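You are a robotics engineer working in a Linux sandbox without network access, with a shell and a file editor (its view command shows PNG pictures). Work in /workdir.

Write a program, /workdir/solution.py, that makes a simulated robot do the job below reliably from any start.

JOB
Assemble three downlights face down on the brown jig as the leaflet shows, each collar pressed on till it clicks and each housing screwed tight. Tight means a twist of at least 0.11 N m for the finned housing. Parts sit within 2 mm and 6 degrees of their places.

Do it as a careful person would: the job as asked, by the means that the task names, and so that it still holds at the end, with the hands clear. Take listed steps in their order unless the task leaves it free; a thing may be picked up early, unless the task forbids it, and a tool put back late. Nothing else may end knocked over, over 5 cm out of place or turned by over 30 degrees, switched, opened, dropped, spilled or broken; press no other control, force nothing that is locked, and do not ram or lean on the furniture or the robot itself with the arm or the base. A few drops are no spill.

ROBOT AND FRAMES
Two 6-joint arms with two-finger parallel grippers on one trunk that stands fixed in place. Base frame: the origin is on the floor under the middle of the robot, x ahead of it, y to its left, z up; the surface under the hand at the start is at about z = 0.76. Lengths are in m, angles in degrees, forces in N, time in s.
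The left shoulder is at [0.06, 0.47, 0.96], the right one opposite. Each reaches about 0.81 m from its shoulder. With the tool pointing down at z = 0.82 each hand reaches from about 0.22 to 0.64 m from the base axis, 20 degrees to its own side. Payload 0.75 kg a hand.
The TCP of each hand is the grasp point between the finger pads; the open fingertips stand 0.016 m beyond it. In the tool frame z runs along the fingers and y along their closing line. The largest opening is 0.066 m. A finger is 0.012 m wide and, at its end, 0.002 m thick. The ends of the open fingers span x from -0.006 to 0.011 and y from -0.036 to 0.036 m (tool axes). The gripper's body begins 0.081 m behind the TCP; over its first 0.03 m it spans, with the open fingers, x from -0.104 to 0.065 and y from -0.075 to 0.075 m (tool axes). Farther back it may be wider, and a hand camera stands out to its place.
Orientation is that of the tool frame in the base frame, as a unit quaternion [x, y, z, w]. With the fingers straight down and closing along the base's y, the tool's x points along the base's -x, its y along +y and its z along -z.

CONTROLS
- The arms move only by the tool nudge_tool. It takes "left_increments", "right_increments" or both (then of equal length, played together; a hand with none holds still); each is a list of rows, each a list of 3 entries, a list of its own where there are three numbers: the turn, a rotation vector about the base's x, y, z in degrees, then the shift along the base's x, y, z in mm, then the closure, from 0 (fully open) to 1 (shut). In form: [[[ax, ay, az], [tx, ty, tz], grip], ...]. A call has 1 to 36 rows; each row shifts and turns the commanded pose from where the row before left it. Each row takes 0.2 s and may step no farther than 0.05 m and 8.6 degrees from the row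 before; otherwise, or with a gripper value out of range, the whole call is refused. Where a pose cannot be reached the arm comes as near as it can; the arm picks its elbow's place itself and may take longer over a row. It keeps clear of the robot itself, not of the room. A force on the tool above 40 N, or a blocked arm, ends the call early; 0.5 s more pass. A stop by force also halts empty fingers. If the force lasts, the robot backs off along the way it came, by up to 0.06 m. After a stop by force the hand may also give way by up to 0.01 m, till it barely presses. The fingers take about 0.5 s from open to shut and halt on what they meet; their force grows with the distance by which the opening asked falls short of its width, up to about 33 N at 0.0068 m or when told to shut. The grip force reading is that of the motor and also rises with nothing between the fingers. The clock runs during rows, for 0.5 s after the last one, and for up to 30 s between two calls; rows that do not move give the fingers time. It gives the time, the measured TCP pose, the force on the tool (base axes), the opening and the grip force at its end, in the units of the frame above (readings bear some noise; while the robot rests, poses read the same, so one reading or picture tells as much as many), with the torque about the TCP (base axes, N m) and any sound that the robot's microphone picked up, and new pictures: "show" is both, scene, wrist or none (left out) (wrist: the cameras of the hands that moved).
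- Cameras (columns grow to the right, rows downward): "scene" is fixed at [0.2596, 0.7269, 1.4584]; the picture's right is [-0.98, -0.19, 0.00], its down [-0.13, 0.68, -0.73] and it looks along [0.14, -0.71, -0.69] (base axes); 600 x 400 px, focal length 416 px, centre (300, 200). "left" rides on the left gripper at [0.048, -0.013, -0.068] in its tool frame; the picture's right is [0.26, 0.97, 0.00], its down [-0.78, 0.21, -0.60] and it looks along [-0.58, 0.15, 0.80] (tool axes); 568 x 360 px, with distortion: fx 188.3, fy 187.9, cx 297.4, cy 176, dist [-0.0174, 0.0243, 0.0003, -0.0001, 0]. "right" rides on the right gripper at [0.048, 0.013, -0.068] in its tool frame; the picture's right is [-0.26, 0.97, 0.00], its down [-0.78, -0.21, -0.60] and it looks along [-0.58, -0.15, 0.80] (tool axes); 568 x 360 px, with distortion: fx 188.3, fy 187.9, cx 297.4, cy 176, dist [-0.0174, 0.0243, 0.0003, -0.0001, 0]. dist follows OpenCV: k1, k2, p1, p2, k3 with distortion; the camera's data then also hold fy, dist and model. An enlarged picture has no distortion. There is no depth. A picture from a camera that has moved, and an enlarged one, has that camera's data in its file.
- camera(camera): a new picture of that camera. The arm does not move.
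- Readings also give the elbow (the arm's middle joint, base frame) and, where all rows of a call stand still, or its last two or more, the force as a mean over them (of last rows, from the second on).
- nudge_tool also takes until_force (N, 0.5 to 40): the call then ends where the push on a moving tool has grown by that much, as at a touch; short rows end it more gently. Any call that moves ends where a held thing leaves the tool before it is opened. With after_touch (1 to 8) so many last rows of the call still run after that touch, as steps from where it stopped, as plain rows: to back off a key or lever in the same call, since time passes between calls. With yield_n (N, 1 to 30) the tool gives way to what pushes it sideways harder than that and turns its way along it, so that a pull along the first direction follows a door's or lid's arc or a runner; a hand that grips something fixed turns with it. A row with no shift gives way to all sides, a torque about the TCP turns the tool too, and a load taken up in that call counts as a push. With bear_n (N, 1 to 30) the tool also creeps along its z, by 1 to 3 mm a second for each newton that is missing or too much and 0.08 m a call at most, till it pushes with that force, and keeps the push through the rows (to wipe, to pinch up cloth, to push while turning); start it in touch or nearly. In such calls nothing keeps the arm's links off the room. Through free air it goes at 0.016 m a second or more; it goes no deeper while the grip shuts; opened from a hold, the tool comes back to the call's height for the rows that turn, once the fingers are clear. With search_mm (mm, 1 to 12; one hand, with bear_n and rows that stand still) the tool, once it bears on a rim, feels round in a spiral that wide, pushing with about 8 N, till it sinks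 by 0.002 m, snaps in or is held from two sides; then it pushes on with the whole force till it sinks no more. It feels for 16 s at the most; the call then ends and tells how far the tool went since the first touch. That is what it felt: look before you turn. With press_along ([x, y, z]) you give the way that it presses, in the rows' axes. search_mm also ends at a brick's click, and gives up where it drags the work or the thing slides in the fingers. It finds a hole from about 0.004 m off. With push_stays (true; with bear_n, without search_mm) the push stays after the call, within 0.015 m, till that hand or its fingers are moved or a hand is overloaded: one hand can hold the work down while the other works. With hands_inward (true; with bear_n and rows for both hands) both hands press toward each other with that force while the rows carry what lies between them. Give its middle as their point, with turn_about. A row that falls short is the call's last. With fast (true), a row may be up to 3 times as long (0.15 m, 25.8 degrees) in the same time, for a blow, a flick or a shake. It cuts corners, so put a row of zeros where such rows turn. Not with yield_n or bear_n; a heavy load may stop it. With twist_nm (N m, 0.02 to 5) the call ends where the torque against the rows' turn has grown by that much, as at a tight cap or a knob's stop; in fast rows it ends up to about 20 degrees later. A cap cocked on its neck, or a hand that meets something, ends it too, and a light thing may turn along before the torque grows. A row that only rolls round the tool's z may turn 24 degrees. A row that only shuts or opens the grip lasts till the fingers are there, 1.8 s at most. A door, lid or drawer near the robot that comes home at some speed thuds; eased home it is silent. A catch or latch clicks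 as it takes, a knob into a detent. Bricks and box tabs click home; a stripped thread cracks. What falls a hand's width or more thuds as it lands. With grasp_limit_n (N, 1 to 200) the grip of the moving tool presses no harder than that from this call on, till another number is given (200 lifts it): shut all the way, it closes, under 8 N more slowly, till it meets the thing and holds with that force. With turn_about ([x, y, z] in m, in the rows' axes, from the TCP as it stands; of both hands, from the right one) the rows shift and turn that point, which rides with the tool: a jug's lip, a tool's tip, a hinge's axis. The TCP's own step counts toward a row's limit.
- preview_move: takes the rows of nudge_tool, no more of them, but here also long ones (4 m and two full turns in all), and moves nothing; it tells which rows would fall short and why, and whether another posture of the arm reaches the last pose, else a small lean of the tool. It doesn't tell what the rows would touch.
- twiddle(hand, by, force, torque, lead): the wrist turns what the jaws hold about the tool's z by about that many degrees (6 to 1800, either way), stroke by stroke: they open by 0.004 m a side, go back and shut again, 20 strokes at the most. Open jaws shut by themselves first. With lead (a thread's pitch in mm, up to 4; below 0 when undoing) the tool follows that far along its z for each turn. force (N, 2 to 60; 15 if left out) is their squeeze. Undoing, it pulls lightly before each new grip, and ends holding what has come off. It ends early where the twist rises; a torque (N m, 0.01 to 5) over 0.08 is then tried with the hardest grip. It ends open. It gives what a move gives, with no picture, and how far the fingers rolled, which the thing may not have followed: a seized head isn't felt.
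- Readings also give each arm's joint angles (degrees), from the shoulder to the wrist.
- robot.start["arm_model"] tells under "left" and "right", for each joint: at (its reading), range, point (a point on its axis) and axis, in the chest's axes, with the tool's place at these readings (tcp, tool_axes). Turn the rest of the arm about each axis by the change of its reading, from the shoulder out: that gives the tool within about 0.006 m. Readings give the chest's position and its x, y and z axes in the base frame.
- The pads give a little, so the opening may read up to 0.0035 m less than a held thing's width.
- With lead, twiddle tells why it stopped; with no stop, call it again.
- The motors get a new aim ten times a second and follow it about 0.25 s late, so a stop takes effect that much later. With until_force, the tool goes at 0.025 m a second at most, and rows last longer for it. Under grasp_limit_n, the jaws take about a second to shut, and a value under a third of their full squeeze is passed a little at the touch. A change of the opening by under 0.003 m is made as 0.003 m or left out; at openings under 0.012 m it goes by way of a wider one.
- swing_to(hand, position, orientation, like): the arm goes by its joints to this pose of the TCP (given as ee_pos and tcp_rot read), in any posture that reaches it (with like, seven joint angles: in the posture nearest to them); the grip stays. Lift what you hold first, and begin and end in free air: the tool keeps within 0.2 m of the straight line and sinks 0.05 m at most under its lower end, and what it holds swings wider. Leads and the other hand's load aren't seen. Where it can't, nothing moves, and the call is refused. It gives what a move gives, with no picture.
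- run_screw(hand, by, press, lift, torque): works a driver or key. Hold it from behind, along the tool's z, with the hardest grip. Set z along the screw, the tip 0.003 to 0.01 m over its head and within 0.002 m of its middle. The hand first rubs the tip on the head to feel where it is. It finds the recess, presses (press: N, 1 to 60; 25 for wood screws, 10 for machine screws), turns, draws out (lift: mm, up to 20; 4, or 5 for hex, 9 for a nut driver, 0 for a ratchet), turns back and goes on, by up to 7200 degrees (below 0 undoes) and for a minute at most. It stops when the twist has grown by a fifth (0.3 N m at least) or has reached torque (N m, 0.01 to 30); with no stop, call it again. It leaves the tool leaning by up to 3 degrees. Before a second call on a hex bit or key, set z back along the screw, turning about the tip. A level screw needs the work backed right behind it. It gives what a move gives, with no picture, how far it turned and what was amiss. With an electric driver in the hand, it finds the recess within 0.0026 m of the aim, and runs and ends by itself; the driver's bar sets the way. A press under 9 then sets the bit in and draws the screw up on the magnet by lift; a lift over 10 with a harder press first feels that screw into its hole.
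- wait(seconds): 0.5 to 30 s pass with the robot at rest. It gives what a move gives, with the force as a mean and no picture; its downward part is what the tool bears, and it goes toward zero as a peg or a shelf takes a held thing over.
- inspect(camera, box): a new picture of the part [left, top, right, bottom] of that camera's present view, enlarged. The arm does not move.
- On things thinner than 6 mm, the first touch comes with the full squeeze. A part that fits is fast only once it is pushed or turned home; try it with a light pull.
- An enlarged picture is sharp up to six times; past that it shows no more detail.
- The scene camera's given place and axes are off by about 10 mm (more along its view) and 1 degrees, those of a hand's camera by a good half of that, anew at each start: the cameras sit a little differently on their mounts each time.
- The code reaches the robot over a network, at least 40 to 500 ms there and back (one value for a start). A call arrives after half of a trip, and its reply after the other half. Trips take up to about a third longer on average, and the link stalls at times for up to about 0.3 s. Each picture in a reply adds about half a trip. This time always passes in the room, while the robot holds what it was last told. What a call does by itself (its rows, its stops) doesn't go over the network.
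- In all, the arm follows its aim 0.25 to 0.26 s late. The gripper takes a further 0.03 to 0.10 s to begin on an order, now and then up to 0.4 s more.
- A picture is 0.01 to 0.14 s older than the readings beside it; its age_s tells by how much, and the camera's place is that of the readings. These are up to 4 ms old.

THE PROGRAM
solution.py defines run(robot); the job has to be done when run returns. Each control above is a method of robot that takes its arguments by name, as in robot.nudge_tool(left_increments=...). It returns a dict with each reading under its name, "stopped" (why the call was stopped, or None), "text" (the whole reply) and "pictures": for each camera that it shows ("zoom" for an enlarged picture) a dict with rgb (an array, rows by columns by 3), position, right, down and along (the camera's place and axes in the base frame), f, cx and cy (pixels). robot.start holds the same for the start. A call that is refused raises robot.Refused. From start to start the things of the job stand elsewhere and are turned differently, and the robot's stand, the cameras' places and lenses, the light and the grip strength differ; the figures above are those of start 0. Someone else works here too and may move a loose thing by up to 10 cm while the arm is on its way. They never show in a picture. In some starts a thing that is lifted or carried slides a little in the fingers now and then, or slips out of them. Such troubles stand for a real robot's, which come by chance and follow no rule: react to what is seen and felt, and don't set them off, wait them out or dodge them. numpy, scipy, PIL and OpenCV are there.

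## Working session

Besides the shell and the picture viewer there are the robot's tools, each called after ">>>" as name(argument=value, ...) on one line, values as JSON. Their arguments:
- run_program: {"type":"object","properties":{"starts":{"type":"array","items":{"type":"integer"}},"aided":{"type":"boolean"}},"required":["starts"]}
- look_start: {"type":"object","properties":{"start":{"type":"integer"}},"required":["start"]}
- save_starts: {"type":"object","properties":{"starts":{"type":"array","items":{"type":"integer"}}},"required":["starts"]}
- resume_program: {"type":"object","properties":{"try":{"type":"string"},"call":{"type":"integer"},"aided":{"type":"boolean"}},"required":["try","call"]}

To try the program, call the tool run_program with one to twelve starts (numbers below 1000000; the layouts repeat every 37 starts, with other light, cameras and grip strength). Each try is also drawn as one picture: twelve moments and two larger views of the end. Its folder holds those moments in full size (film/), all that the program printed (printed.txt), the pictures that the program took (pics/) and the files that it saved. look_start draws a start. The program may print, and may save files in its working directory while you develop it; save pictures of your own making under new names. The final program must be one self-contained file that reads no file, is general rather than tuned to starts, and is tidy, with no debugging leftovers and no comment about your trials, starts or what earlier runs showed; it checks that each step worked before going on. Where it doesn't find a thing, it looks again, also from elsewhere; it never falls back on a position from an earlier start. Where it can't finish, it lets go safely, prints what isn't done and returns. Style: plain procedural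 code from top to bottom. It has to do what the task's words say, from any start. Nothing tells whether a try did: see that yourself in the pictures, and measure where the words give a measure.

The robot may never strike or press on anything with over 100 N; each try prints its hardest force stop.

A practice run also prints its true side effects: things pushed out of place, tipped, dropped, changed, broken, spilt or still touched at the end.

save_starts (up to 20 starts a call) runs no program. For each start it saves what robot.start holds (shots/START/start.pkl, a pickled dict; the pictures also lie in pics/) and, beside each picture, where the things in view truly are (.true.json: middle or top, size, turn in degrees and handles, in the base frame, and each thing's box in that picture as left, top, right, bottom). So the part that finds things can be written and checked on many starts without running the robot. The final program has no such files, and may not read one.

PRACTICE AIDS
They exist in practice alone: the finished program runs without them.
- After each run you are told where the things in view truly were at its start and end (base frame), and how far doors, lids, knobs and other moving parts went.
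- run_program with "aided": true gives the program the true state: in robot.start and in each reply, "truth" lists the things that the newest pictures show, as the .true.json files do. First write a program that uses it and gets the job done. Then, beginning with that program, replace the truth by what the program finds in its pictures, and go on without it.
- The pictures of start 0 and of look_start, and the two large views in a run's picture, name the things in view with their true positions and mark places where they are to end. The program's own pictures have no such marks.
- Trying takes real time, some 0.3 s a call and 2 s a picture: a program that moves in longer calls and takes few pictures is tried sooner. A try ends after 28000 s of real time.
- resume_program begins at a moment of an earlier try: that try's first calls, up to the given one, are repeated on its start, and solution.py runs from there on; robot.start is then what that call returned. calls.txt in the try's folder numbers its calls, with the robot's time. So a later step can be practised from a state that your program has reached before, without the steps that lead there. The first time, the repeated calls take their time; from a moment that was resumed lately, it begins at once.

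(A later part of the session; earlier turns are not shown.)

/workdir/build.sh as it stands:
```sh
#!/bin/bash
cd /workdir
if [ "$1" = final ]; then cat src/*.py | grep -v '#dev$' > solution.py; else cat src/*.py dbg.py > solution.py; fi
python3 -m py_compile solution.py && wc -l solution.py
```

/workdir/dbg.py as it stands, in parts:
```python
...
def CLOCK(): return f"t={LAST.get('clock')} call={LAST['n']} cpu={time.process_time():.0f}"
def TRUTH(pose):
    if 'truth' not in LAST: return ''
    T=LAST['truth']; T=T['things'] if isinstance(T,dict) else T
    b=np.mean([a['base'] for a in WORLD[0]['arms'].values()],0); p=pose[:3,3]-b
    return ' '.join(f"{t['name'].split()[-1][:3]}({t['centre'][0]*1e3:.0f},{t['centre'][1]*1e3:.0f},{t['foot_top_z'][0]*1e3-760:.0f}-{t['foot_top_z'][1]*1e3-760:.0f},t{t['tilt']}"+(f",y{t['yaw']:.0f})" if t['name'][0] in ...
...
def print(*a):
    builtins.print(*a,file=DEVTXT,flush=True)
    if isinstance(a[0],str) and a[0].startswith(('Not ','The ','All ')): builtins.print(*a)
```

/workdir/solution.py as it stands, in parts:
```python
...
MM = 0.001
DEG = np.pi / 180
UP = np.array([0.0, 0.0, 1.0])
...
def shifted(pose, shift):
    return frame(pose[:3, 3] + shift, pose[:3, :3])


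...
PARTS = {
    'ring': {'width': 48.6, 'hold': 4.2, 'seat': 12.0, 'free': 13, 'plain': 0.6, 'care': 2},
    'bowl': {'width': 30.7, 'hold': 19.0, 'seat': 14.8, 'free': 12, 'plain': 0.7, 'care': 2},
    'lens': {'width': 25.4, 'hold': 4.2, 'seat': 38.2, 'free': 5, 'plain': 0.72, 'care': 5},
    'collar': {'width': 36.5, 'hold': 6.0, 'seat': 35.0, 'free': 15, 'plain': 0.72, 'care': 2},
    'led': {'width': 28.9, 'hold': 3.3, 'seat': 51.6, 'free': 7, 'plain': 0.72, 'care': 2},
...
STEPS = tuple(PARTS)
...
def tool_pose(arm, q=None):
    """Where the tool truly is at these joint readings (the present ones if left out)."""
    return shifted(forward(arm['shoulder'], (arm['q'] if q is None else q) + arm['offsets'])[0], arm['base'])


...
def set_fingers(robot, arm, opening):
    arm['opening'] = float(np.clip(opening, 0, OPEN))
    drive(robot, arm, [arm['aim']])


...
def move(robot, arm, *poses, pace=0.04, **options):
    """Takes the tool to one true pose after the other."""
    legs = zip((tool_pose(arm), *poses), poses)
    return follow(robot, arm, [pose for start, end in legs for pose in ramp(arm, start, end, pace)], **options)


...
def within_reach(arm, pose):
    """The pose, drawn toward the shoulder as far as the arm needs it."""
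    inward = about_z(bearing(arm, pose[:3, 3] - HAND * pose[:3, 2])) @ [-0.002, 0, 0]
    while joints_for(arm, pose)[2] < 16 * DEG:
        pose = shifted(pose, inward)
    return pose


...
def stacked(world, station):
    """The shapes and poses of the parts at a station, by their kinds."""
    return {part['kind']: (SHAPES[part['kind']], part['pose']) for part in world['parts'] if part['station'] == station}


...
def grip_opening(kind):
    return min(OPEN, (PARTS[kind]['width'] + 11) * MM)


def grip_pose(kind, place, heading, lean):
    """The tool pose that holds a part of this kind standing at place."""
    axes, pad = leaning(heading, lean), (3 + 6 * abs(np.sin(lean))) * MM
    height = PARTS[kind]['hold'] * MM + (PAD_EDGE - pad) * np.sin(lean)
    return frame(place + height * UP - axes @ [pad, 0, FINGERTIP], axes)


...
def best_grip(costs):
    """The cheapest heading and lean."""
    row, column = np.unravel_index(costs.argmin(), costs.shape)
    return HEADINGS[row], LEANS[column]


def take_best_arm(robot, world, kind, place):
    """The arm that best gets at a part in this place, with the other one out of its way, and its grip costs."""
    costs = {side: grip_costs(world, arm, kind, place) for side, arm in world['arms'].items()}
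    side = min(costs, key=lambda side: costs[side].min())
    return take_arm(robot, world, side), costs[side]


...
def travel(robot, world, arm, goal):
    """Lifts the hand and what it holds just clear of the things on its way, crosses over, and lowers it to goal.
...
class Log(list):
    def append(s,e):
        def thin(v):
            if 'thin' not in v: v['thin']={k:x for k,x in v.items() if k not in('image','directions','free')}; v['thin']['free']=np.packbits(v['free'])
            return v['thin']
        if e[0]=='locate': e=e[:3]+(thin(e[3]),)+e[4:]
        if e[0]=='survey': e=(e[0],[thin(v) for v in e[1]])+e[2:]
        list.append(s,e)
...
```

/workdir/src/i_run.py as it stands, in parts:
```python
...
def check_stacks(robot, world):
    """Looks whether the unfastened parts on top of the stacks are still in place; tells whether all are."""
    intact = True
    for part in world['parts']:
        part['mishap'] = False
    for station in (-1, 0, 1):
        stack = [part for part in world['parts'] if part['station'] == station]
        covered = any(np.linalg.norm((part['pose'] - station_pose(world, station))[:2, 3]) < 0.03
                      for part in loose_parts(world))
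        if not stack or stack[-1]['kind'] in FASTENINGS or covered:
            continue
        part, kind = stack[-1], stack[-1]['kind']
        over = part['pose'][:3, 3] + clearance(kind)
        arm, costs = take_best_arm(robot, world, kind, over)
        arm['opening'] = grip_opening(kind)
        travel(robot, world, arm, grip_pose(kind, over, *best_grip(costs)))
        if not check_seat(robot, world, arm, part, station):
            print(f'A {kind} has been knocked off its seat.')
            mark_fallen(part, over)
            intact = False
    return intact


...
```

>>> run_program(starts=[2020,2021,2022], aided=true)

```text
start 2020: the program ran to its end; ended at 1742 s after 822 calls; force stops 0; side effects: none; picture: runs/076_start2020/film.png
truly, at the start (base frame, m): trim ring middle [0.304, 0.281, 0.766], turned -103.0 degrees; small bowl middle [0.448, 0.485, 0.773], turned 99.0 degrees; spot lens middle [0.281, -0.234, 0.765], turned 144.0 degrees; led module middle [0.562, -0.123, 0.765], turned -156.0 degrees; trim ring middle [0.404, 0.253, 0.766], turned -91.0 degrees; small bowl middle [0.485, 0.374, 0.773], turned -25.0 degrees; led module middle [0.331, -0.096, 0.765], turned -116.0 degrees; trim ring middle [0.318, 0.054, 0.766], turned 151.0 degrees; small bowl middle [0.577, 0.235, 0.773], turned 175.0 degrees; led module middle [0.647, -0.205, 0.765], turned -167.0 degrees; small collar middle [0.383, -0.259, 0.771], turned -89.0 degrees; finned housing middle [0.29, -0.35, 0.791], turned -43.0 degrees; small collar middle [0.72, -0.233, 0.771], turned -22.0 degrees; finned housing middle [0.415, -0.353, 0.791], turned -81.0 degrees; small collar middle [0.5, -0.304, 0.771], turned -107.0 degrees; finned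 housing middle [0.536, -0.374, 0.791], turned -91.0 degrees
truly, at the end (base frame, m): trim ring middle [0.47, -0.025, 0.778], turned -89.0 degrees; small bowl middle [0.47, -0.14, 0.788], turned -3.0 degrees; spot lens middle [0.469, -0.141, 0.804], turned 131.0 degrees; trim ring middle [0.47, 0.09, 0.778], turned -89.0 degrees; led module middle [0.47, -0.14, 0.817], turned -139.0 degrees; trim ring middle [0.47, -0.14, 0.778], turned 91.0 degrees; small bowl middle [0.471, -0.025, 0.788], turned 148.0 degrees; small collar middle [0.47, -0.14, 0.805], turned -90.0 degrees; finned housing middle [0.47, 0.09, 0.806], turned -154.0 degrees; finned housing middle [0.47, -0.14, 0.806], turned 119.0 degrees; small collar middle [0.471, -0.025, 0.805], turned -36.0 degrees; finned housing middle [0.47, -0.025, 0.806], turned 129.0 degrees; wide downlight housing middle [0.659, 0.572, 0.777], turned -90.0 degrees
The test lets fall a bowl in insert [454. -21. 783.] t=426.7 call=228 cpu=82
The test lets fall a lens in insert [454.  96. 810.] t=500.3 call=265 cpu=99
The lens has slipped out of the fingers.
The verdict lens ready rin(469,90,12-25,t0,y-90) bow(470,90,15-41,t0) len(470,90,38-49,t0) t=507.4 call=270 cpu=109
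The test lets fall a collar in travel [ 367. -255.  814.] t=649.9 call=341 cpu=123
The collar has slipped out of the fingers.
The verdict collar ready col(381,-260,0-23,t0) t=660.4 call=348 cpu=134
The test lets fall a collar in insert [455. -21. 818.] t=767.0 call=398 cpu=142
The collar has slipped out of the fingers.
The verdict collar ready rin(470,-25,12-25,t0,y-91) bow(470,-25,15-41,t0) len(470,-25,38-49,t0) col(470,-25,35-58,t0) t=774.0 call=403 cpu=158
The test lets fall a collar in travel [259. 165. 841.] t=866.7 call=443 cpu=162
The collar has slipped out of the fingers.
The verdict collar ready col(279,157,0-23,t0) t=884.6 call=451 cpu=174
The test lets fall a led in insert [456. -19. 820.] t=1011.8 call=516 cpu=186
The test lets fall a housing in travel [ 256. -168.  785.] t=1270.3 call=636 cpu=198
The housing has slipped out of the fingers.
The fallen housing is looked for.
The verdict housing ready hou(272,-174,0-62,t0,y-16) t=1354.8 call=657 cpu=268
The test lets fall a housing in insert [ 454. -135.  787.] t=1604.3 call=763 cpu=276
All three downlights are assembled.

start 2021: the program ran to its end; ended at 2178 s after 1059 calls; force stops 0; side effects: none; picture: runs/076_start2021/film.png
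truly, at the start (base frame, m): trim ring middle [0.336, 0.193, 0.766], turned 116.0 degrees; small bowl middle [0.334, 0.33, 0.773], turned 23.0 degrees; led module middle [0.38, 0.053, 0.765], turned -127.0 degrees; trim ring middle [0.442, 0.204, 0.766], turned -88.0 degrees; small bowl middle [0.38, 0.422, 0.773], turned 3.0 degrees; spot lens middle [0.401, -0.095, 0.765], turned 28.0 degrees; led module middle [0.681, -0.253, 0.765], turned -22.0 degrees; trim ring middle [0.553, 0.214, 0.766], turned 46.0 degrees; small bowl middle [0.709, 0.34, 0.773], turned 123.0 degrees; spot lens middle [0.428, 0.118, 0.765], turned -116.0 degrees; led module middle [0.403, -0.172, 0.765], turned -140.0 degrees; small collar middle [0.313, -0.241, 0.771], turned 166.0 degrees; finned housing middle [0.367, -0.477, 0.791], turned 49.0 degrees; small collar middle [0.622, -0.238, 0.771], turned -112.0 degrees; finned housing middle [0.511, -0.454, 0.791], turned -63.0 degrees; small collar middle [0.603, -0.159, 0.771], turned 115.0 degrees
truly, at the end (base frame, m): trim ring middle [0.52, -0.19, 0.778], turned 91.0 degrees; small bowl middle [0.52, -0.19, 0.788], turned -40.0 degrees; led module middle [0.52, -0.075, 0.817], turned -147.0 degrees; trim ring middle [0.52, 0.04, 0.778], turned -89.0 degrees; small bowl middle [0.52, 0.04, 0.788], turned 37.0 degrees; spot lens middle [0.52, -0.19, 0.804], turned 5.0 degrees; trim ring middle [0.52, -0.075, 0.778], turned -90.0 degrees; small bowl middle [0.52, -0.075, 0.788], turned 33.0 degrees; led module middle [0.521, -0.19, 0.817], turned -154.0 degrees; finned housing middle [0.52, 0.04, 0.806], turned -42.0 degrees; small collar middle [0.52, -0.075, 0.805], turned -72.0 degrees; finned housing middle [0.52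, -0.075, 0.806], turned 158.0 degrees; small collar middle [0.52, 0.04, 0.805], turned 162.0 degrees; finned housing middle [0.52, -0.19, 0.806], turned -148.0 degrees; wide downlight housing middle [0.709, 0.522, 0.777], turned -90.0 degrees
The ring is missing and is looked for.
The test lets fall a ring in travel [341. -61. 795.] t=261.9 call=152 cpu=75
The ring has slipped out of the fingers.
The fallen ring is looked for.
The verdict ring ready rin(346,-50,0-13,t0,y103) t=285.1 call=168 cpu=78
The test lets fall a ring in travel [408. -18. 799.] t=379.8 call=216 cpu=83
The ring has slipped out of the fingers.
The fallen ring is looked for.
The verdict ring ready rin(415,-8,0-13,t0,y-51) t=420.4 call=238 cpu=88
The test lets fall a bowl in travel [421. 264. 788.] t=528.2 call=290 cpu=101
The bowl has slipped out of the fingers.
The fallen bowl is looked for.
The verdict bowl ready bow(426,273,0-26,t0) t=564.1 call=313 cpu=106
The test lets fall a lens in travel [408. -30. 798.] t=837.0 call=465 cpu=130
The lens has slipped out of the fingers.
The fallen lens is looked for.
The verdict lens ready len(413,-18,0-10,t0) t=926.4 call=491 cpu=196
The test lets fall a collar in insert [514.  30. 819.] t=1151.8 call=611 cpu=212
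The collar has slipped out of the fingers.
The verdict collar ready rin(520,40,12-25,t0,y-90) bow(520,40,15-41,t0) len(520,40,38-49,t0) col(520,41,35-58,t0) t=1158.5 call=616 cpu=226
The test lets fall a led in travel [ 397. -183.  808.] t=1235.5 call=654 cpu=233
The led has slipped out of the fingers.
The verdict led ready mod(403,-174,0-9,t0) t=1245.7 call=661 cpu=250
The test lets fall a housing in travel [ 507. -372.  823.] t=1403.4 call=743 cpu=261
The housing has slipped out of the fingers.
The verdict housing ready hou(512,-362,0-62,t0,y-52) t=1410.8 call=748 cpu=276
The test lets fall a housing in travel [ 346. -395.  785.] t=1628.4 call=839 cpu=284
The housing has slipped out of the fingers.
The fallen housing is looked for.
The verdict housing ready hou(352,-383,0-62,t0,y66) t=1712.3 call=860 cpu=356
The test lets fall a housing in travel [ 559. -300.  842.] t=1962.7 call=970 cpu=364
The housing has slipped out of the fingers.
The fallen housing is looked for.
The verdict housing ready  t=2005.7 call=986 cpu=398
All three downlights are assembled.

start 2022: the program ran to its end; ended at 1572 s after 796 calls; force stops 0; side effects: none; picture: runs/076_start2022/film.png
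truly, at the start (base frame, m): trim ring middle [0.285, 0.156, 0.766], turned -100.0 degrees; small bowl middle [0.345, -0.004, 0.773], turned 76.0 degrees; led module middle [0.342, -0.274, 0.765], turned 28.0 degrees; trim ring middle [0.398, 0.132, 0.766], turned -31.0 degrees; small bowl middle [0.417, 0.301, 0.773], turned 78.0 degrees; spot lens middle [0.308, -0.069, 0.765], turned 47.0 degrees; led module middle [0.375, -0.482, 0.765], turned -101.0 degrees; trim ring middle [0.528, 0.09, 0.766], turned 97.0 degrees; small bowl middle [0.256, 0.055, 0.773], turned 150.0 degrees; led module middle [0.325, -0.179, 0.765], turned 60.0 degrees; small collar middle [0.65, -0.286, 0.771], turned 40.0 degrees; finned housing middle [0.282, -0.525, 0.791], turned 28.0 degrees; small collar middle [0.761, -0.226, 0.771], turned 67.0 degrees; finned housing middle [0.364, -0.365, 0.791], turned 36.0 degrees; small collar middle [0.583, -0.255, 0.771], turned -14.0 degrees; finned housing middle [0.515, -0.507, 0.791], turned 136.0 degrees
truly, at the end (base frame, m): trim ring middle [0.47, -0.24, 0.778], turned -91.0 degrees; small bowl middle [0.47, -0.125, 0.788], turned 51.0 degrees; trim ring middle [0.47, -0.125, 0.778], turned -89.0 degrees; small bowl middle [0.47, -0.24, 0.788], turned 40.0 degrees; spot lens middle [0.47, -0.125, 0.804], turned 21.0 degrees; trim ring middle [0.47, -0.01, 0.778], turned 90.0 degrees; small bowl middle [0.47, -0.009, 0.788], turned -150.0 degrees; led module middle [0.47, -0.24, 0.817], turned 37.0 degrees; finned housing middle [0.47, -0.24, 0.806], turned -103.0 degrees; small collar middle [0.47, -0.24, 0.805], turned 106.0 degrees; finned housing middle [0.47, -0.01, 0.806], turned -55.0 degrees; finned housing middle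 [0.47, -0.125, 0.806], turned 7.0 degrees; wide downlight housing middle [0.659, 0.472, 0.777], turned -90.0 degrees
The bowl is missing and is looked for.
The test lets fall a bowl in travel [ 390. -162.  793.] t=511.0 call=272 cpu=85
The bowl has slipped out of the fingers.
The fallen bowl is looked for.
The bowl is being set upright.
The verdict bowl ready bow(260,16,0-26,t0) t=580.8 call=311 cpu=91
The test lets fall a led in travel [ 380. -497.  836.] t=957.7 call=539 cpu=118
The led has slipped out of the fingers.
The fallen led is looked for.
The verdict led ready mod(379,-473,0-9,t0) t=1041.3 call=562 cpu=183
All three downlights are assembled.
```

```bash
cd /workdir && for s in 2020 2021 2022; do grep -c . runs/076_start$s/dev.txt; grep -n "hover" runs/076_start$s/dev.txt | awk '{print}' | tail -4; done; grep -n "PARTS = " -A 22 src/b_shapes.py
```

```text
615
439:   hover [-0.26  0.46 -0.39]
456:   hover [ 0.26 -0.33 -1.1 ]
550:   hover [-0.97  1.62 -5.12]
584:   hover [ 0.21  0.24 -0.71]
768
575:   hover [-0.29  0.38  0.84]
671:   hover [ 1.2  -0.45  0.99]
708:   hover [ 16.19 -36.91   6.38]
739:   hover [-0.32 -0.88 -0.78]
520
406:   hover [ 0.24  0.59 -0.68]
423:   hover [-1.44  0.56 -4.11]
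457:   hover [ -1.97  -2.39 -11.68]
491:   hover [-1.06  0.2  -1.17]
99:PARTS = {
100-    'ring': {'width': 48.6, 'hold': 4.2, 'seat': 12.0, 'free': 13, 'plain': 0.6, 'care': 2},
101-    'bowl': {'width': 30.7, 'hold': 19.0, 'seat': 14.8, 'free': 12, 'plain': 0.7, 'care': 2},
102-    'lens': {'width': 25.4, 'hold': 4.2, 'seat': 38.2, 'free': 5, 'plain': 0.72, 'care': 5},
103-    'collar': {'width': 36.5, 'hold': 6.0, 'seat': 35.0, 'free': 15, 'plain': 0.72, 'care': 2},
104-    'led': {'width': 28.9, 'hold': 3.3, 'seat': 51.6, 'free': 7, 'plain': 0.72, 'care': 2},
105-    'housing': {'width': 52.7, 'hold': 42.0, 'seat': 19.0, 'free': 9, 'plain': 0.8, 'care': 2}}
106-STEPS = tuple(PARTS)
107-COLLAR_SHOULDER, THREAD, SCREW_TRAVEL = 17.9 * MM, 1.5 * MM, 4 * MM
108-TWIST = {1: 0.2, -1: 0.45}  # N m at which a stroke ends, screwing down and undoing
109-
110-# How a part may lie after a fall: its tilt, the height of its foot's middle, and the rims (r, z) that show then.
111-FALLS = {
112-    'toppled lens': (90, 13.55, [(13.55, 0.3), (13.55, 8)]),
113-    'upturned lens': (180, 10.3, [(13.55, 0.3), (13.55, 8), (12.02, 8), (4, 10.3)]),
114-    'toppled collar': (90, 19, [(19, 0.35), (17.85, 17.9), (16, 17.9), (4.9, 22.85)]),
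115-    'upturned collar': (180, 22.85, [(19, 0.35), (17.85, 17.9), (17.5, 0)]),
116-    'toppled led': (90, 15.05, [(15.05, 0.2), (15.05, 8.7), (15.05, 6.4), (8.6, 0), (10, 9.2)]),
117-    'upturned led': (180, 9.2, [(15.05, 0.2), (15.05, 8.7), (15.05, 6.4), (8.6, 0)]),
118-    'toppled housing': (92, 28.5, [(28.5, 0.3), (26.85, 62.3)]),
119-    'upturned housing': (180, 62.3, [(28.5, 0.3), (26.85, 62.3), (25, 0)])}
120-
121-
```

```bash
cd /workdir && cat > exp_knock.py <<'EOF'
_fit_one=fit_one; KN={'done':set()}
def fit_one(robot,world,kind,stations):
    prev=STEPS[STEPS.index(kind)-1]
    if kind in KNOCK_AT and kind not in KN['done'] and all(prev in stacked(world,s) for s in (-1,0,1)):
        KN['done'].add(kind)
        rng=np.random.default_rng(int(abs(robot.start['left_ee_pos'][0]*1e4)))
        st=int(rng.integers(-1,2)); top=[p for p in world['parts'] if p['station']==st][-1]
        place=top['pose'][:3,3]
        arm,costs=take_best_arm(robot,world,top['kind'],place)
        h,l=best_grip(costs)
        arm['opening']=grip_opening(top['kind'])
        travel(robot,world,arm,grip_pose(top['kind'],place+0.03*UP,h,l))
        move(robot,arm,grip_pose(top['kind'],place,h,l),pace=0.006)
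        set_fingers(robot,arm,(PARTS[top['kind']]['width']-10)*MM)
        move(robot,arm,grip_pose(top['kind'],place+0.012*UP,h,l),pace=0.006)
        ang=rng.uniform(-np.pi,np.pi); d=rng.choice([0.012,0.03,0.045])
        move(robot,arm,within_reach(arm,grip_pose(top['kind'],place+0.012*UP+d*np.array([np.cos(ang),np.sin(ang),0]),h,l)),pace=0.006)
        set_fingers(robot,arm,grip_opening(top['kind']))
        move(robot,arm,within_reach(arm,shifted(tool_pose(arm),0.04*UP)))
        print('The test knocks',top['kind'],st,round(ang/DEG),d,CLOCK())
        [p for p in world['parts'] if p['kind']==kind][0]['mishap']=True
    return _fit_one(robot,world,kind,stations)
_make_ready=make_ready
def make_ready(robot,world,part):
    fallen=part['fallen']; ok=_make_ready(robot,world,part)
    if fallen: print('The verdict',part['kind'],'ready' if ok else 'NOT READY',part['pose'] is not None and TRUTH(part['pose']),CLOCK())
    return ok
EOF
./build.sh && echo "KNOCK_AT=('housing',)" >> solution.py && cat exp_knock.py >> solution.py && python3 -m py_compile solution.py && cat dbg.py
```

```text
1992 solution.py

import pickle,time
class Log(list):
    def append(s,e):
        def thin(v):
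            if 'thin' not in v: v['thin']={k:x for k,x in v.items() if k not in('image','directions','free')}; v['thin']['free']=np.packbits(v['free'])
            return v['thin']
        if e[0]=='locate': e=e[:3]+(thin(e[3]),)+e[4:]
        if e[0]=='survey': e=(e[0],[thin(v) for v in e[1]])+e[2:]
        list.append(s,e)
LOG=Log(); TAG=['']; WORLD=[]; LAST={}
np.set_printoptions(precision=2,suppress=True,linewidth=200)
def slim(x,memo):
    if isinstance(x,dict):
        if id(x) not in memo:
            memo[id(x)]={}; memo[id(x)].update({k:slim(v,memo) for k,v in x.items() if k not in('image','directions','solid')})
        return memo[id(x)]
    if isinstance(x,(list,tuple)): return [slim(v,memo) for v in x]
    return x
def save(): pickle.dump(slim(list(LOG)+[('world',WORLD[0])],{}),open('log.pkl','wb'))
class Spy:
    def __init__(s,r): s.r=r; s.start=r.start; s.Refused=r.Refused; LAST['robot']=r; LAST['n']=0
    def __getattr__(s,n):
        def f(**k):
            r=getattr(s.r,n)(**k); LAST['n']+=1
            if 'clock' in r: LAST['clock']=r['clock']
            if n=='inspect' and 'truth' in r: LOG.append(('truth',r['truth']))
            if 'truth' in r: LAST['truth']=r['truth']
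            for l in r.get('text','').split('\n'):
                if l.startswith('heard'): print('   HEARD',l)
            return r
        return f
def CLOCK(): return f"t={LAST.get('clock')} call={LAST['n']} cpu={time.process_time():.0f}"
def TRUTH(pose):
    if 'truth' not in LAST: return ''
    T=LAST['truth']; T=T['things'] if isinstance(T,dict) else T
    b=np.mean([a['base'] for a in WORLD[0]['arms'].values()],0); p=pose[:3,3]-b
    return ' '.join(f"{t['name'].split()[-1][:3]}({t['centre'][0]*1e3:.0f},{t['centre'][1]*1e3:.0f},{t['foot_top_z'][0]*1e3-760:.0f}-{t['foot_top_z'][1]*1e3-760:.0f},t{t['tilt']}"+(f",y{t['yaw']:.0f})" if t['name'][0] in 'tf' else ')') for t in sorted(T,key=lambda t:t['centre'][2]) if np.hypot(t['centre'][0]-p[0],t['centre'][1]-p[1])<0.03)
DEVTXT=open('dev.txt','w'); import builtins
def print(*a):
    builtins.print(*a,file=DEVTXT,flush=True)
    if isinstance(a[0],str) and a[0].startswith(('Not ','The ','All ')): builtins.print(*a)
```

>>> run_program(starts=[2023,2024,2025,2026], aided=true)

```text
start 2023: the program ran to its end; ended at 1427 s after 748 calls; force stops 0; side effects: none; picture: runs/077_start2023/film.png
truly, at the start (base frame, m): trim ring middle [0.552, 0.305, 0.766], turned 88.0 degrees; small bowl middle [0.393, 0.278, 0.773], turned -179.0 degrees; spot lens middle [0.244, -0.198, 0.765], turned 154.0 degrees; led module middle [0.388, -0.26, 0.765], turned -44.0 degrees; trim ring middle [0.394, 0.109, 0.766], turned 157.0 degrees; small bowl middle [0.319, -0.133, 0.773], turned -169.0 degrees; led module middle [0.266, -0.293, 0.765], turned -173.0 degrees; trim ring middle [0.511, 0.161, 0.766], turned -90.0 degrees; small bowl middle [0.401, 0.362, 0.773], turned 79.0 degrees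; small collar middle [0.304, -0.215, 0.771], turned -60.0 degrees; finned housing middle [0.293, -0.424, 0.791], turned 87.0 degrees; small collar middle [0.531, -0.445, 0.771], turned 29.0 degrees; finned housing middle [0.442, -0.45, 0.791], turned -55.0 degrees; small collar middle [0.637, -0.344, 0.771], turned -161.0 degrees; finned housing middle [0.438, -0.354, 0.791], turned 69.0 degrees
truly, at the end (base frame, m): trim ring middle [0.47, -0.241, 0.778], turned 90.0 degrees; small bowl middle [0.47, -0.01, 0.788], turned 122.0 degrees; led module middle [0.47, -0.241, 0.817], turned 78.0 degrees; trim ring middle [0.47, -0.011, 0.778], turned 91.0 degrees; small bowl middle [0.47, -0.24, 0.788], turned 167.0 degrees; led module middle [0.47, -0.125, 0.817], turned -176.0 degrees; trim ring middle [0.47, -0.125, 0.778], turned -91.0 degrees; small bowl middle [0.47, -0.125, 0.788], turned 7.0 degrees; small collar middle [0.47, -0.24, 0.805], turned -78.0 degrees; finned housing middle [0.47, -0.241, 0.806], turned -83.0 degrees; small collar middle [0.47, -0.125, 0.805], turned 55.0 degrees; finned housing middle [0.47, -0.011, 0.806], turned 135.0 degrees; finned housing middle [0.47, -0.125, 0.806], turned -90.0 degrees; wide downlight housing middle [0.659, 0.472, 0.777], turned -90.0 degrees
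The ring is missing and is looked for.
The test knocks led -1 -136 0.045 t=806.7 call=477 cpu=113
The fallen led is looked for.
The verdict led ready mod(440,-267,11-26,t8) t=910.0 call=515 cpu=179
All three downlights are assembled.

start 2024: the program ran to its end; ended at 1546 s after 729 calls; force stops 0; side effects: none; picture: runs/077_start2024/film.png
truly, at the start (base frame, m): trim ring middle [0.357, 0.244, 0.766], turned -10.0 degrees; small bowl middle [0.267, 0.084, 0.773], turned 168.0 degrees; led module middle [0.347, -0.037, 0.765], turned -157.0 degrees; trim ring middle [0.404, 0.106, 0.766], turned 108.0 degrees; small bowl middle [0.456, 0.394, 0.773], turned 4.0 degrees; led module middle [0.358, -0.133, 0.765], turned -163.0 degrees; trim ring middle [0.52, 0.265, 0.766], turned -158.0 degrees; small bowl middle [0.364, 0.339, 0.773], turned -9.0 degrees; led module middle [0.596, -0.232, 0.765], turned 159.0 degrees; small collar middle [0.283, -0.054, 0.771], turned -72.0 degrees; finned housing middle [0.358, -0.261, 0.791], turned 86.0 degrees; small collar middle [0.401, -0.406, 0.771], turned 162.0 degrees; finned housing middle [0.402, -0.506, 0.791], turned 136.0 degrees; small collar middle [0.666, -0.262, 0.771], turned -125.0 degrees; finned housing middle [0.542, -0.492, 0.791], turned -130.0 degrees
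truly, at the end (base frame, m): trim ring middle [0.47, -0.124, 0.778], turned -91.0 degrees; small bowl middle [0.47, -0.125, 0.788], turned 133.0 degrees; led module middle [0.47, -0.241, 0.817], turned 95.0 degrees; trim ring middle [0.47, -0.01, 0.778], turned 90.0 degrees; led module middle [0.471, -0.124, 0.817], turned -178.0 degrees; trim ring middle [0.47, -0.241, 0.778], turned 91.0 degrees; small bowl middle [0.47, -0.24, 0.788], turned -89.0 degrees; led module middle [0.471, -0.01, 0.817], turned -174.0 degrees; small collar middle [0.47, -0.24, 0.805], turned -102.0 degrees; finned housing middle [0.47, -0.01, 0.806], turned -53.0 degrees; small collar middle [0.47, -0.125, 0.805], turned -173.0 degrees; finned housing middle [0.47, -0.241, 0.806], turned -2.0 degrees; finned housing middle [0.47, -0.124, 0.806], turned 89.0 degrees; wide downlight housing middle [0.659, 0.472, 0.777], turned -90.0 degrees
The test knocks led -1 45 0.045 t=851.6 call=446 cpu=109
The fallen led is looked for.
The verdict led ready mod(500,-212,11-27,t8) t=978.4 call=487 cpu=177
All three downlights are assembled.

start 2025: the program ran to its end; ended at 1735 s after 797 calls; force stops 0; side effects: none; picture: runs/077_start2025/film.png
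truly, at the start (base frame, m): trim ring middle [0.289, 0.208, 0.766], turned 59.0 degrees; small bowl middle [0.274, 0.488, 0.773], turned -38.0 degrees; led module middle [0.368, -0.068, 0.765], turned 9.0 degrees; trim ring middle [0.41, 0.25, 0.766], turned -94.0 degrees; small bowl middle [0.4, 0.388, 0.773], turned 17.0 degrees; spot lens middle [0.385, 0.151, 0.765], turned -13.0 degrees; led module middle [0.356, -0.22, 0.765], turned 153.0 degrees; trim ring middle [0.511, 0.261, 0.766], turned -2.0 degrees; small bowl middle [0.526, 0.44, 0.773], turned -111.0 degrees; led module middle [0.27, -0.337, 0.765], turned -177.0 degrees; small collar middle [0.348, -0.149, 0.771], turned -164.0 degrees; finned housing middle [0.375, -0.374, 0.791], turned 107.0 degrees; small collar middle [0.559, -0.148, 0.771], turned -3.0 degrees; finned housing middle [0.551, -0.257, 0.791], turned 102.0 degrees; small collar middle [0.622, -0.388, 0.771], turned 80.0 degrees; finned housing middle [0.517, -0.408, 0.791], turned 149.0 degrees
truly, at the end (base frame, m): trim ring middle [0.47, -0.025, 0.778], turned 90.0 degrees; small bowl middle [0.47, -0.025, 0.788], turned -159.0 degrees; led module middle [0.469, -0.024, 0.817], turned -137.0 degrees; trim ring middle [0.47, 0.09, 0.778], turned -89.0 degrees; small bowl middle [0.47, 0.09, 0.788], turned -17.0 degrees; led module middle [0.47, -0.14, 0.817], turned 150.0 degrees; trim ring middle [0.47, -0.14, 0.778], turned -89.0 degrees; small collar middle [0.47, -0.14, 0.805], turned -175.0 degrees; finned housing middle [0.47, 0.09, 0.806], turned -11.0 degrees; finned housing middle [0.47, -0.14, 0.806], turned -58.0 degrees; finned housing middle [0.47, -0.025, 0.806], turned 10.0 degrees; wide downlight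 housing middle [0.659, 0.572, 0.777], turned -90.0 degrees
The test knocks led 0 -93 0.045 t=984.1 call=500 cpu=129
The fallen led is looked for.
The verdict led ready mod(332,-81,0-10,t0) t=1124.8 call=543 cpu=200
All three downlights are assembled.

start 2026: the program ran to its end; ended at 1727 s after 820 calls; force stops 0; side effects: none; picture: runs/077_start2026/film.png
truly, at the start (base frame, m): trim ring middle [0.326, 0.275, 0.766], turned -122.0 degrees; small bowl middle [0.252, 0.397, 0.773], turned -98.0 degrees; led module middle [0.286, -0.039, 0.765], turned 111.0 degrees; trim ring middle [0.364, 0.135, 0.766], turned -118.0 degrees; small bowl middle [0.422, 0.417, 0.773], turned 159.0 degrees; led module middle [0.281, -0.308, 0.765], turned 40.0 degrees; trim ring middle [0.508, 0.181, 0.766], turned -3.0 degrees; small bowl middle [0.639, 0.395, 0.773], turned 171.0 degrees; spot lens middle [0.249, -0.165, 0.765], turned 171.0 degrees; led module middle [0.448, -0.297, 0.765], turned -162.0 degrees; small collar middle [0.315, -0.218, 0.771], turned 139.0 degrees; finned housing middle [0.647, -0.364, 0.791], turned -179.0 degrees; small collar middle [0.354, -0.099, 0.771], turned -25.0 degrees; finned housing middle [0.353, -0.379, 0.791], turned 16.0 degrees; small collar middle [0.641, -0.263, 0.771], turned 26.0 degrees; finned housing middle [0.558, -0.364, 0.791], turned -92.0 degrees
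truly, at the end (base frame, m): trim ring middle [0.471, -0.075, 0.778], turned -90.0 degrees; small bowl middle [0.47, -0.075, 0.788], turned -170.0 degrees; led module middle [0.47, -0.189, 0.817], turned 67.0 degrees; trim ring middle [0.47, 0.04, 0.778], turned -89.0 degrees; small bowl middle [0.47, -0.19, 0.788], turned 84.0 degrees; trim ring middle [0.47, -0.19, 0.778], turned -90.0 degrees; small bowl middle [0.47, 0.04, 0.788], turned 131.0 degrees; led module middle [0.471, -0.074, 0.817], turned -153.0 degrees; finned housing middle [0.47, -0.19, 0.806], turned 31.0 degrees; small collar middle [0.47, -0.19, 0.805], turned -40.0 degrees; finned housing middle [0.47, 0.04, 0.806], turned -114.0 degrees; finned housing middle [0.471, -0.075, 0.806], turned 118.0 degrees; wide downlight housing middle [0.659, 0.522, 0.777], turned -90.0 degrees
The test knocks led -1 -105 0.012 t=933.3 call=497 cpu=128
The fallen led is looked for.
The toppled led is being set upright.
The toppled led is being set upright.
The verdict led ready mod(307,-46,0-9,t0) t=1143.3 call=571 cpu=222
All three downlights are assembled.
```

```bash
cd /workdir && for s in 2023 2024 2025 2026; do echo == $s; grep -n -A14 "The test knocks" runs/077_start$s/dev.txt | cut -c1-200 | grep -v "base\|lead"; grep "^led\|knocked" runs/077_start$s/dev.txt | cut -c1-150; done
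```

```text
== 2023
321:The test knocks led -1 -136 0.045 t=806.7 call=477 cpu=113
323-     after  led 0.56 [-3.12 -1.18 -1.92  0.14 -0.21  0.  ]
324-     after LOOSE led 0.55 [-3.11 -1.16 -1.96  0.34 -0.17  0.09]
325-   POOR view led 0.56
327-     after  led 0.34 [-1.34 -3.46 -1.26  1.04 -0.58 -0.  ]
328-     after LOOSE led 0.48 [ -0.59  -3.95  -1.4   11.24 -14.74   0.33]
329-   POOR view led 0.34
331-     after  led 0.5 [-3.2   2.04 -3.01  0.03 -0.36 -0.  ]
332-     after LOOSE led 0.43 [ -5.78   3.83   1.31 -22.2  -13.98   0.22]
333-   POOR view led 0.5
335-     after  led 0.32 [-0.77 -0.31 -1.24  0.2   1.12  0.02]
led [ 0.39 -0.23  0.76] right 0.3 [ 0. 30.  0.] None t=711.6 call=419 cpu=108
led [ 0.27 -0.26  0.76] right 0.4 [40. 40.  0.] None t=737.7 call=436 cpu=110
led [ 0.65 -0.51  0.76] right 2.2 [ 0. 50. 15.] None t=763.9 call=453 cpu=111
A led has been knocked off its seat.
led [ 0.44 -0.24  0.77] right 11.1 [ 20. 120.  15.] None t=938.5 call=521 cpu=180
== 2024
309:The test knocks led -1 45 0.045 t=851.6 call=446 cpu=109
311-     after  led 0.53 [-3.11 -0.54 -1.26 -0.03 -0.08  0.  ]
312-     after LOOSE led 0.48 [ -5.92  -2.26   5.68  -6.58 -16.56   0.4 ]
313-   POOR view led 0.53
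315-     after  led 0.38 [-1.68 -1.65 -1.47  0.1  -0.77  0.  ]
316-     after LOOSE led 0.53 [-5.43 -5.63 -0.85  3.25 16.76 -0.44]
317-   POOR view led 0.38
319-     after  led 0.35 [-0.98  0.47 -0.32 -0.49 -0.3  -0.  ]
320-     after LOOSE led 0.51 [ -5.49   5.11   2.6  -13.62 -18.81  -0.36]
321-   POOR view led 0.35
323-     after  led 0.32 [-0.78 -0.34 -0.99 -0.15  0.23 -0.  ]
led [ 0.37 -0.14  0.76] right 0.0 [50. 40.  0.] None t=741.4 call=385 cpu=104
led [ 0.36 -0.04  0.76] right 0.0 [60. 30.  0.] None t=775.7 call=403 cpu=107
led [ 0.61 -0.23  0.76] right 2.8 [20. 50. 15.] None t=809.0 call=422 cpu=108
A led has been knocked off its seat.
led [ 0.51 -0.22  0.77] right 17.5 [ 30. -50.   0.] None t=1009.3 call=494 cpu=178
== 2025
330:The test knocks led 0 -93 0.045 t=984.1 call=500 cpu=129
332-     after  led 0.92 [ 0.59 -0.6   0.22 -0.2  -0.1  -0.  ]
333-   after [ 0.59 -0.6   0.22] off 0.3 rin(470,-139,12-25,t0,y-90) bow(470,-140,15-41,t0) len(470,-140,38-49,t0) col(470,-140,34-57,t0) mod(471,-140,52-61,t0)
335-     after  led 0.3 [-0.7  -0.36 -1.05 -0.4   0.24 -0.01]
336-     after LOOSE led 0.55 [ -5.5   -3.66  -0.36  20.72 -16.88   0.56]
337-   POOR view led 0.3
339-     after  led 0.31 [-1.12  0.08 -0.73 -0.2  -0.47 -0.  ]
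340-     after LOOSE led 0.5 [ -6.64   1.08  -2.29  -3.79 -16.26   0.52]
341-   POOR view led 0.31
343-     after  led 0.35 [-0.97 -0.5  -0.49 -1.21  0.23  0.  ]
344-     after LOOSE led 0.49 [-3.02 -6.44 -0.27 18.72 -1.18 -0.23]
led [ 0.36 -0.21  0.76] right 0.0 [40. 40.  0.] None t=838.7 call=425 cpu=122
led [ 0.37 -0.06  0.76] right 2.1 [50. 50. 15.] None t=872.8 call=443 cpu=125
led [ 0.27 -0.33  0.76] right 4.5 [30. 60.  0.] [0.31 0.03 0.76] t=901.2 call=460 cpu=127
led [0.31 0.03 0.76] left 0.1 [-60. -40.   0.] None t=928.1 call=474 cpu=128
A led has been knocked off its seat.
led [ 0.33 -0.07  0.76] left 5.5 [-60. -60.  21.] None t=1152.3 call=550 cpu=201
== 2026
327:The test knocks led -1 -105 0.012 t=933.3 call=497 cpu=128
329-     after  led 0.33 [-0.88  0.11 -0.33 -0.56  0.41 -0.  ]
330-     after LOOSE led 0.44 [-3.73 -1.48 -0.16  7.31 -6.68 -0.26]
331-   POOR view led 0.33
333-     after  led 0.55 [-3.17  1.75 -2.31  0.01 -0.15 -0.  ]
334-     after LOOSE led 0.56 [-2.91  1.59 -2.7  -0.23 -0.58 -0.13]
335-   POOR view led 0.55
337-     after  led 0.42 [-1.   -4.22 -2.62  0.08 -0.24 -0.  ]
338-     after LOOSE led 0.49 [ -1.37  -7.52   0.97  19.16 -15.55   0.48]
339-   POOR view led 0.42
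341-     after  led 0.27 [-1.29 -0.08 -1.35 -0.04 -0.41  0.  ]
led [ 0.29 -0.03  0.76] right 0.0 [60. 40.  0.] None t=790.5 call=422 cpu=120
led [ 0.45 -0.28  0.76] right 0.6 [30. 40.  8.] None t=826.8 call=440 cpu=123
led [ 0.29 -0.3   0.76] right 5.4 [40. 60.  0.] [0.31 0.03 0.76] t=854.8 call=457 cpu=126
led [0.31 0.03 0.76] left 1.3 [-60. -50.   8.] None t=881.0 call=471 cpu=126
A led has been knocked off its seat.
led [ 0.31 -0.03  0.76] right 4.3 [ 60. -50.   0.] None t=1170.5 call=578 cpu=222
```

```bash
cd /workdir && ./build.sh final && awk 'length>120' solution.py; grep -n "#dev\|LOG\|TAG\|TRUTH\|CLOCK\|open(\|pickle" solution.py; python3 - <<'EOF'
import ast,re
src=open('/workdir/solution.py').read()
t=ast.parse(src)
names=[]
for n in t.body:
    if isinstance(n,ast.FunctionDef): names.append(n.name)
    elif isinstance(n,ast.Assign):
        for tg in n.targets:
            for x in ast.walk(tg):
                if isinstance(x,ast.Name): names.append(x.id)
for n in names:
    if len(re.findall(r'\b'+n+r'\b',src))<2: print('unused',n)
# unused locals / args
for f in ast.walk(t):
    if isinstance(f,ast.FunctionDef):
        st={x.id for x in ast.walk(f) if isinstance(x,ast.Name) and isinstance(x.ctx,ast.Store)}|{a.arg for a in f.args.args}
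        ld={x.id for x in ast.walk(f) if isinstance(x,ast.Name) and isinstance(x.ctx,ast.Load)}
        for u in st-ld-{'_'}: print('unused local',f.name,u)
EOF
python3 -m pyflakes solution.py 2>&1 | head; sed -n 1,60p solution.py
```

```text
1908 solution.py
unused run
python3.13: No module named pyflakes
"""Assembles three downlights on their jig with two arms and their wrist cameras."""
import cv2
import numpy as np
from scipy.optimize import least_squares
from scipy.spatial.transform import Rotation

MM = 0.001
DEG = np.pi / 180
UP = np.array([0.0, 0.0, 1.0])
TABLE = 0.76
AHEAD = np.array([0.48, 0.0, TABLE])  # the middle of the hands' common reach, where a search begins


# ---------------------------------------------------------------- frames and kinematics

UPPER_ARM, FOREARM, HAND = 0.30585, 0.3, 0.1998
FINGERTIP = 0.016
ELBOW_BEND = 11.227


def frame(position=(0, 0, 0), turn=(0, 0, 0)):
    """A 4 x 4 pose from a position and a rotation vector or matrix."""
    pose = np.eye(4)
    turn = np.asarray(turn, float)
    pose[:3, :3] = turn if turn.ndim == 2 else cv2.Rodrigues(turn)[0]
    pose[:3, 3] = position
    return pose


def inverse(pose):
    return frame(-pose[:3, 3] @ pose[:3, :3], pose[:3, :3].T)


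def apply(pose, points):
    return points @ pose[:3, :3].T + pose[:3, 3]


def shifted(pose, shift):
    return frame(pose[:3, 3] + shift, pose[:3, :3])


def difference(pose, origin):
    """Shift and rotation vector that take origin to pose, in the axes they are given in."""
    turn = Rotation.from_matrix(pose[:3, :3] @ origin[:3, :3].T).as_rotvec()
    return np.r_[pose[:3, 3] - origin[:3, 3], turn]


def unit(vector):
    return vector / np.linalg.norm(vector)


def wrap(angle, period=2 * np.pi):
    return (angle + period / 2) % period - period / 2


def heading_of(pose):
    return np.arctan2(pose[1, 0], pose[0, 0])


def levelled(pose):
```

```bash
cd /workdir && sed -i "s/f'A {kind} has been knocked off its seat.'/f'The {kind} has been knocked off its seat.'/" src/i_run.py && ./build.sh final && cp solution.py old/final_e.py && cp -r src old/src_078
```

```text
1908 solution.py
```

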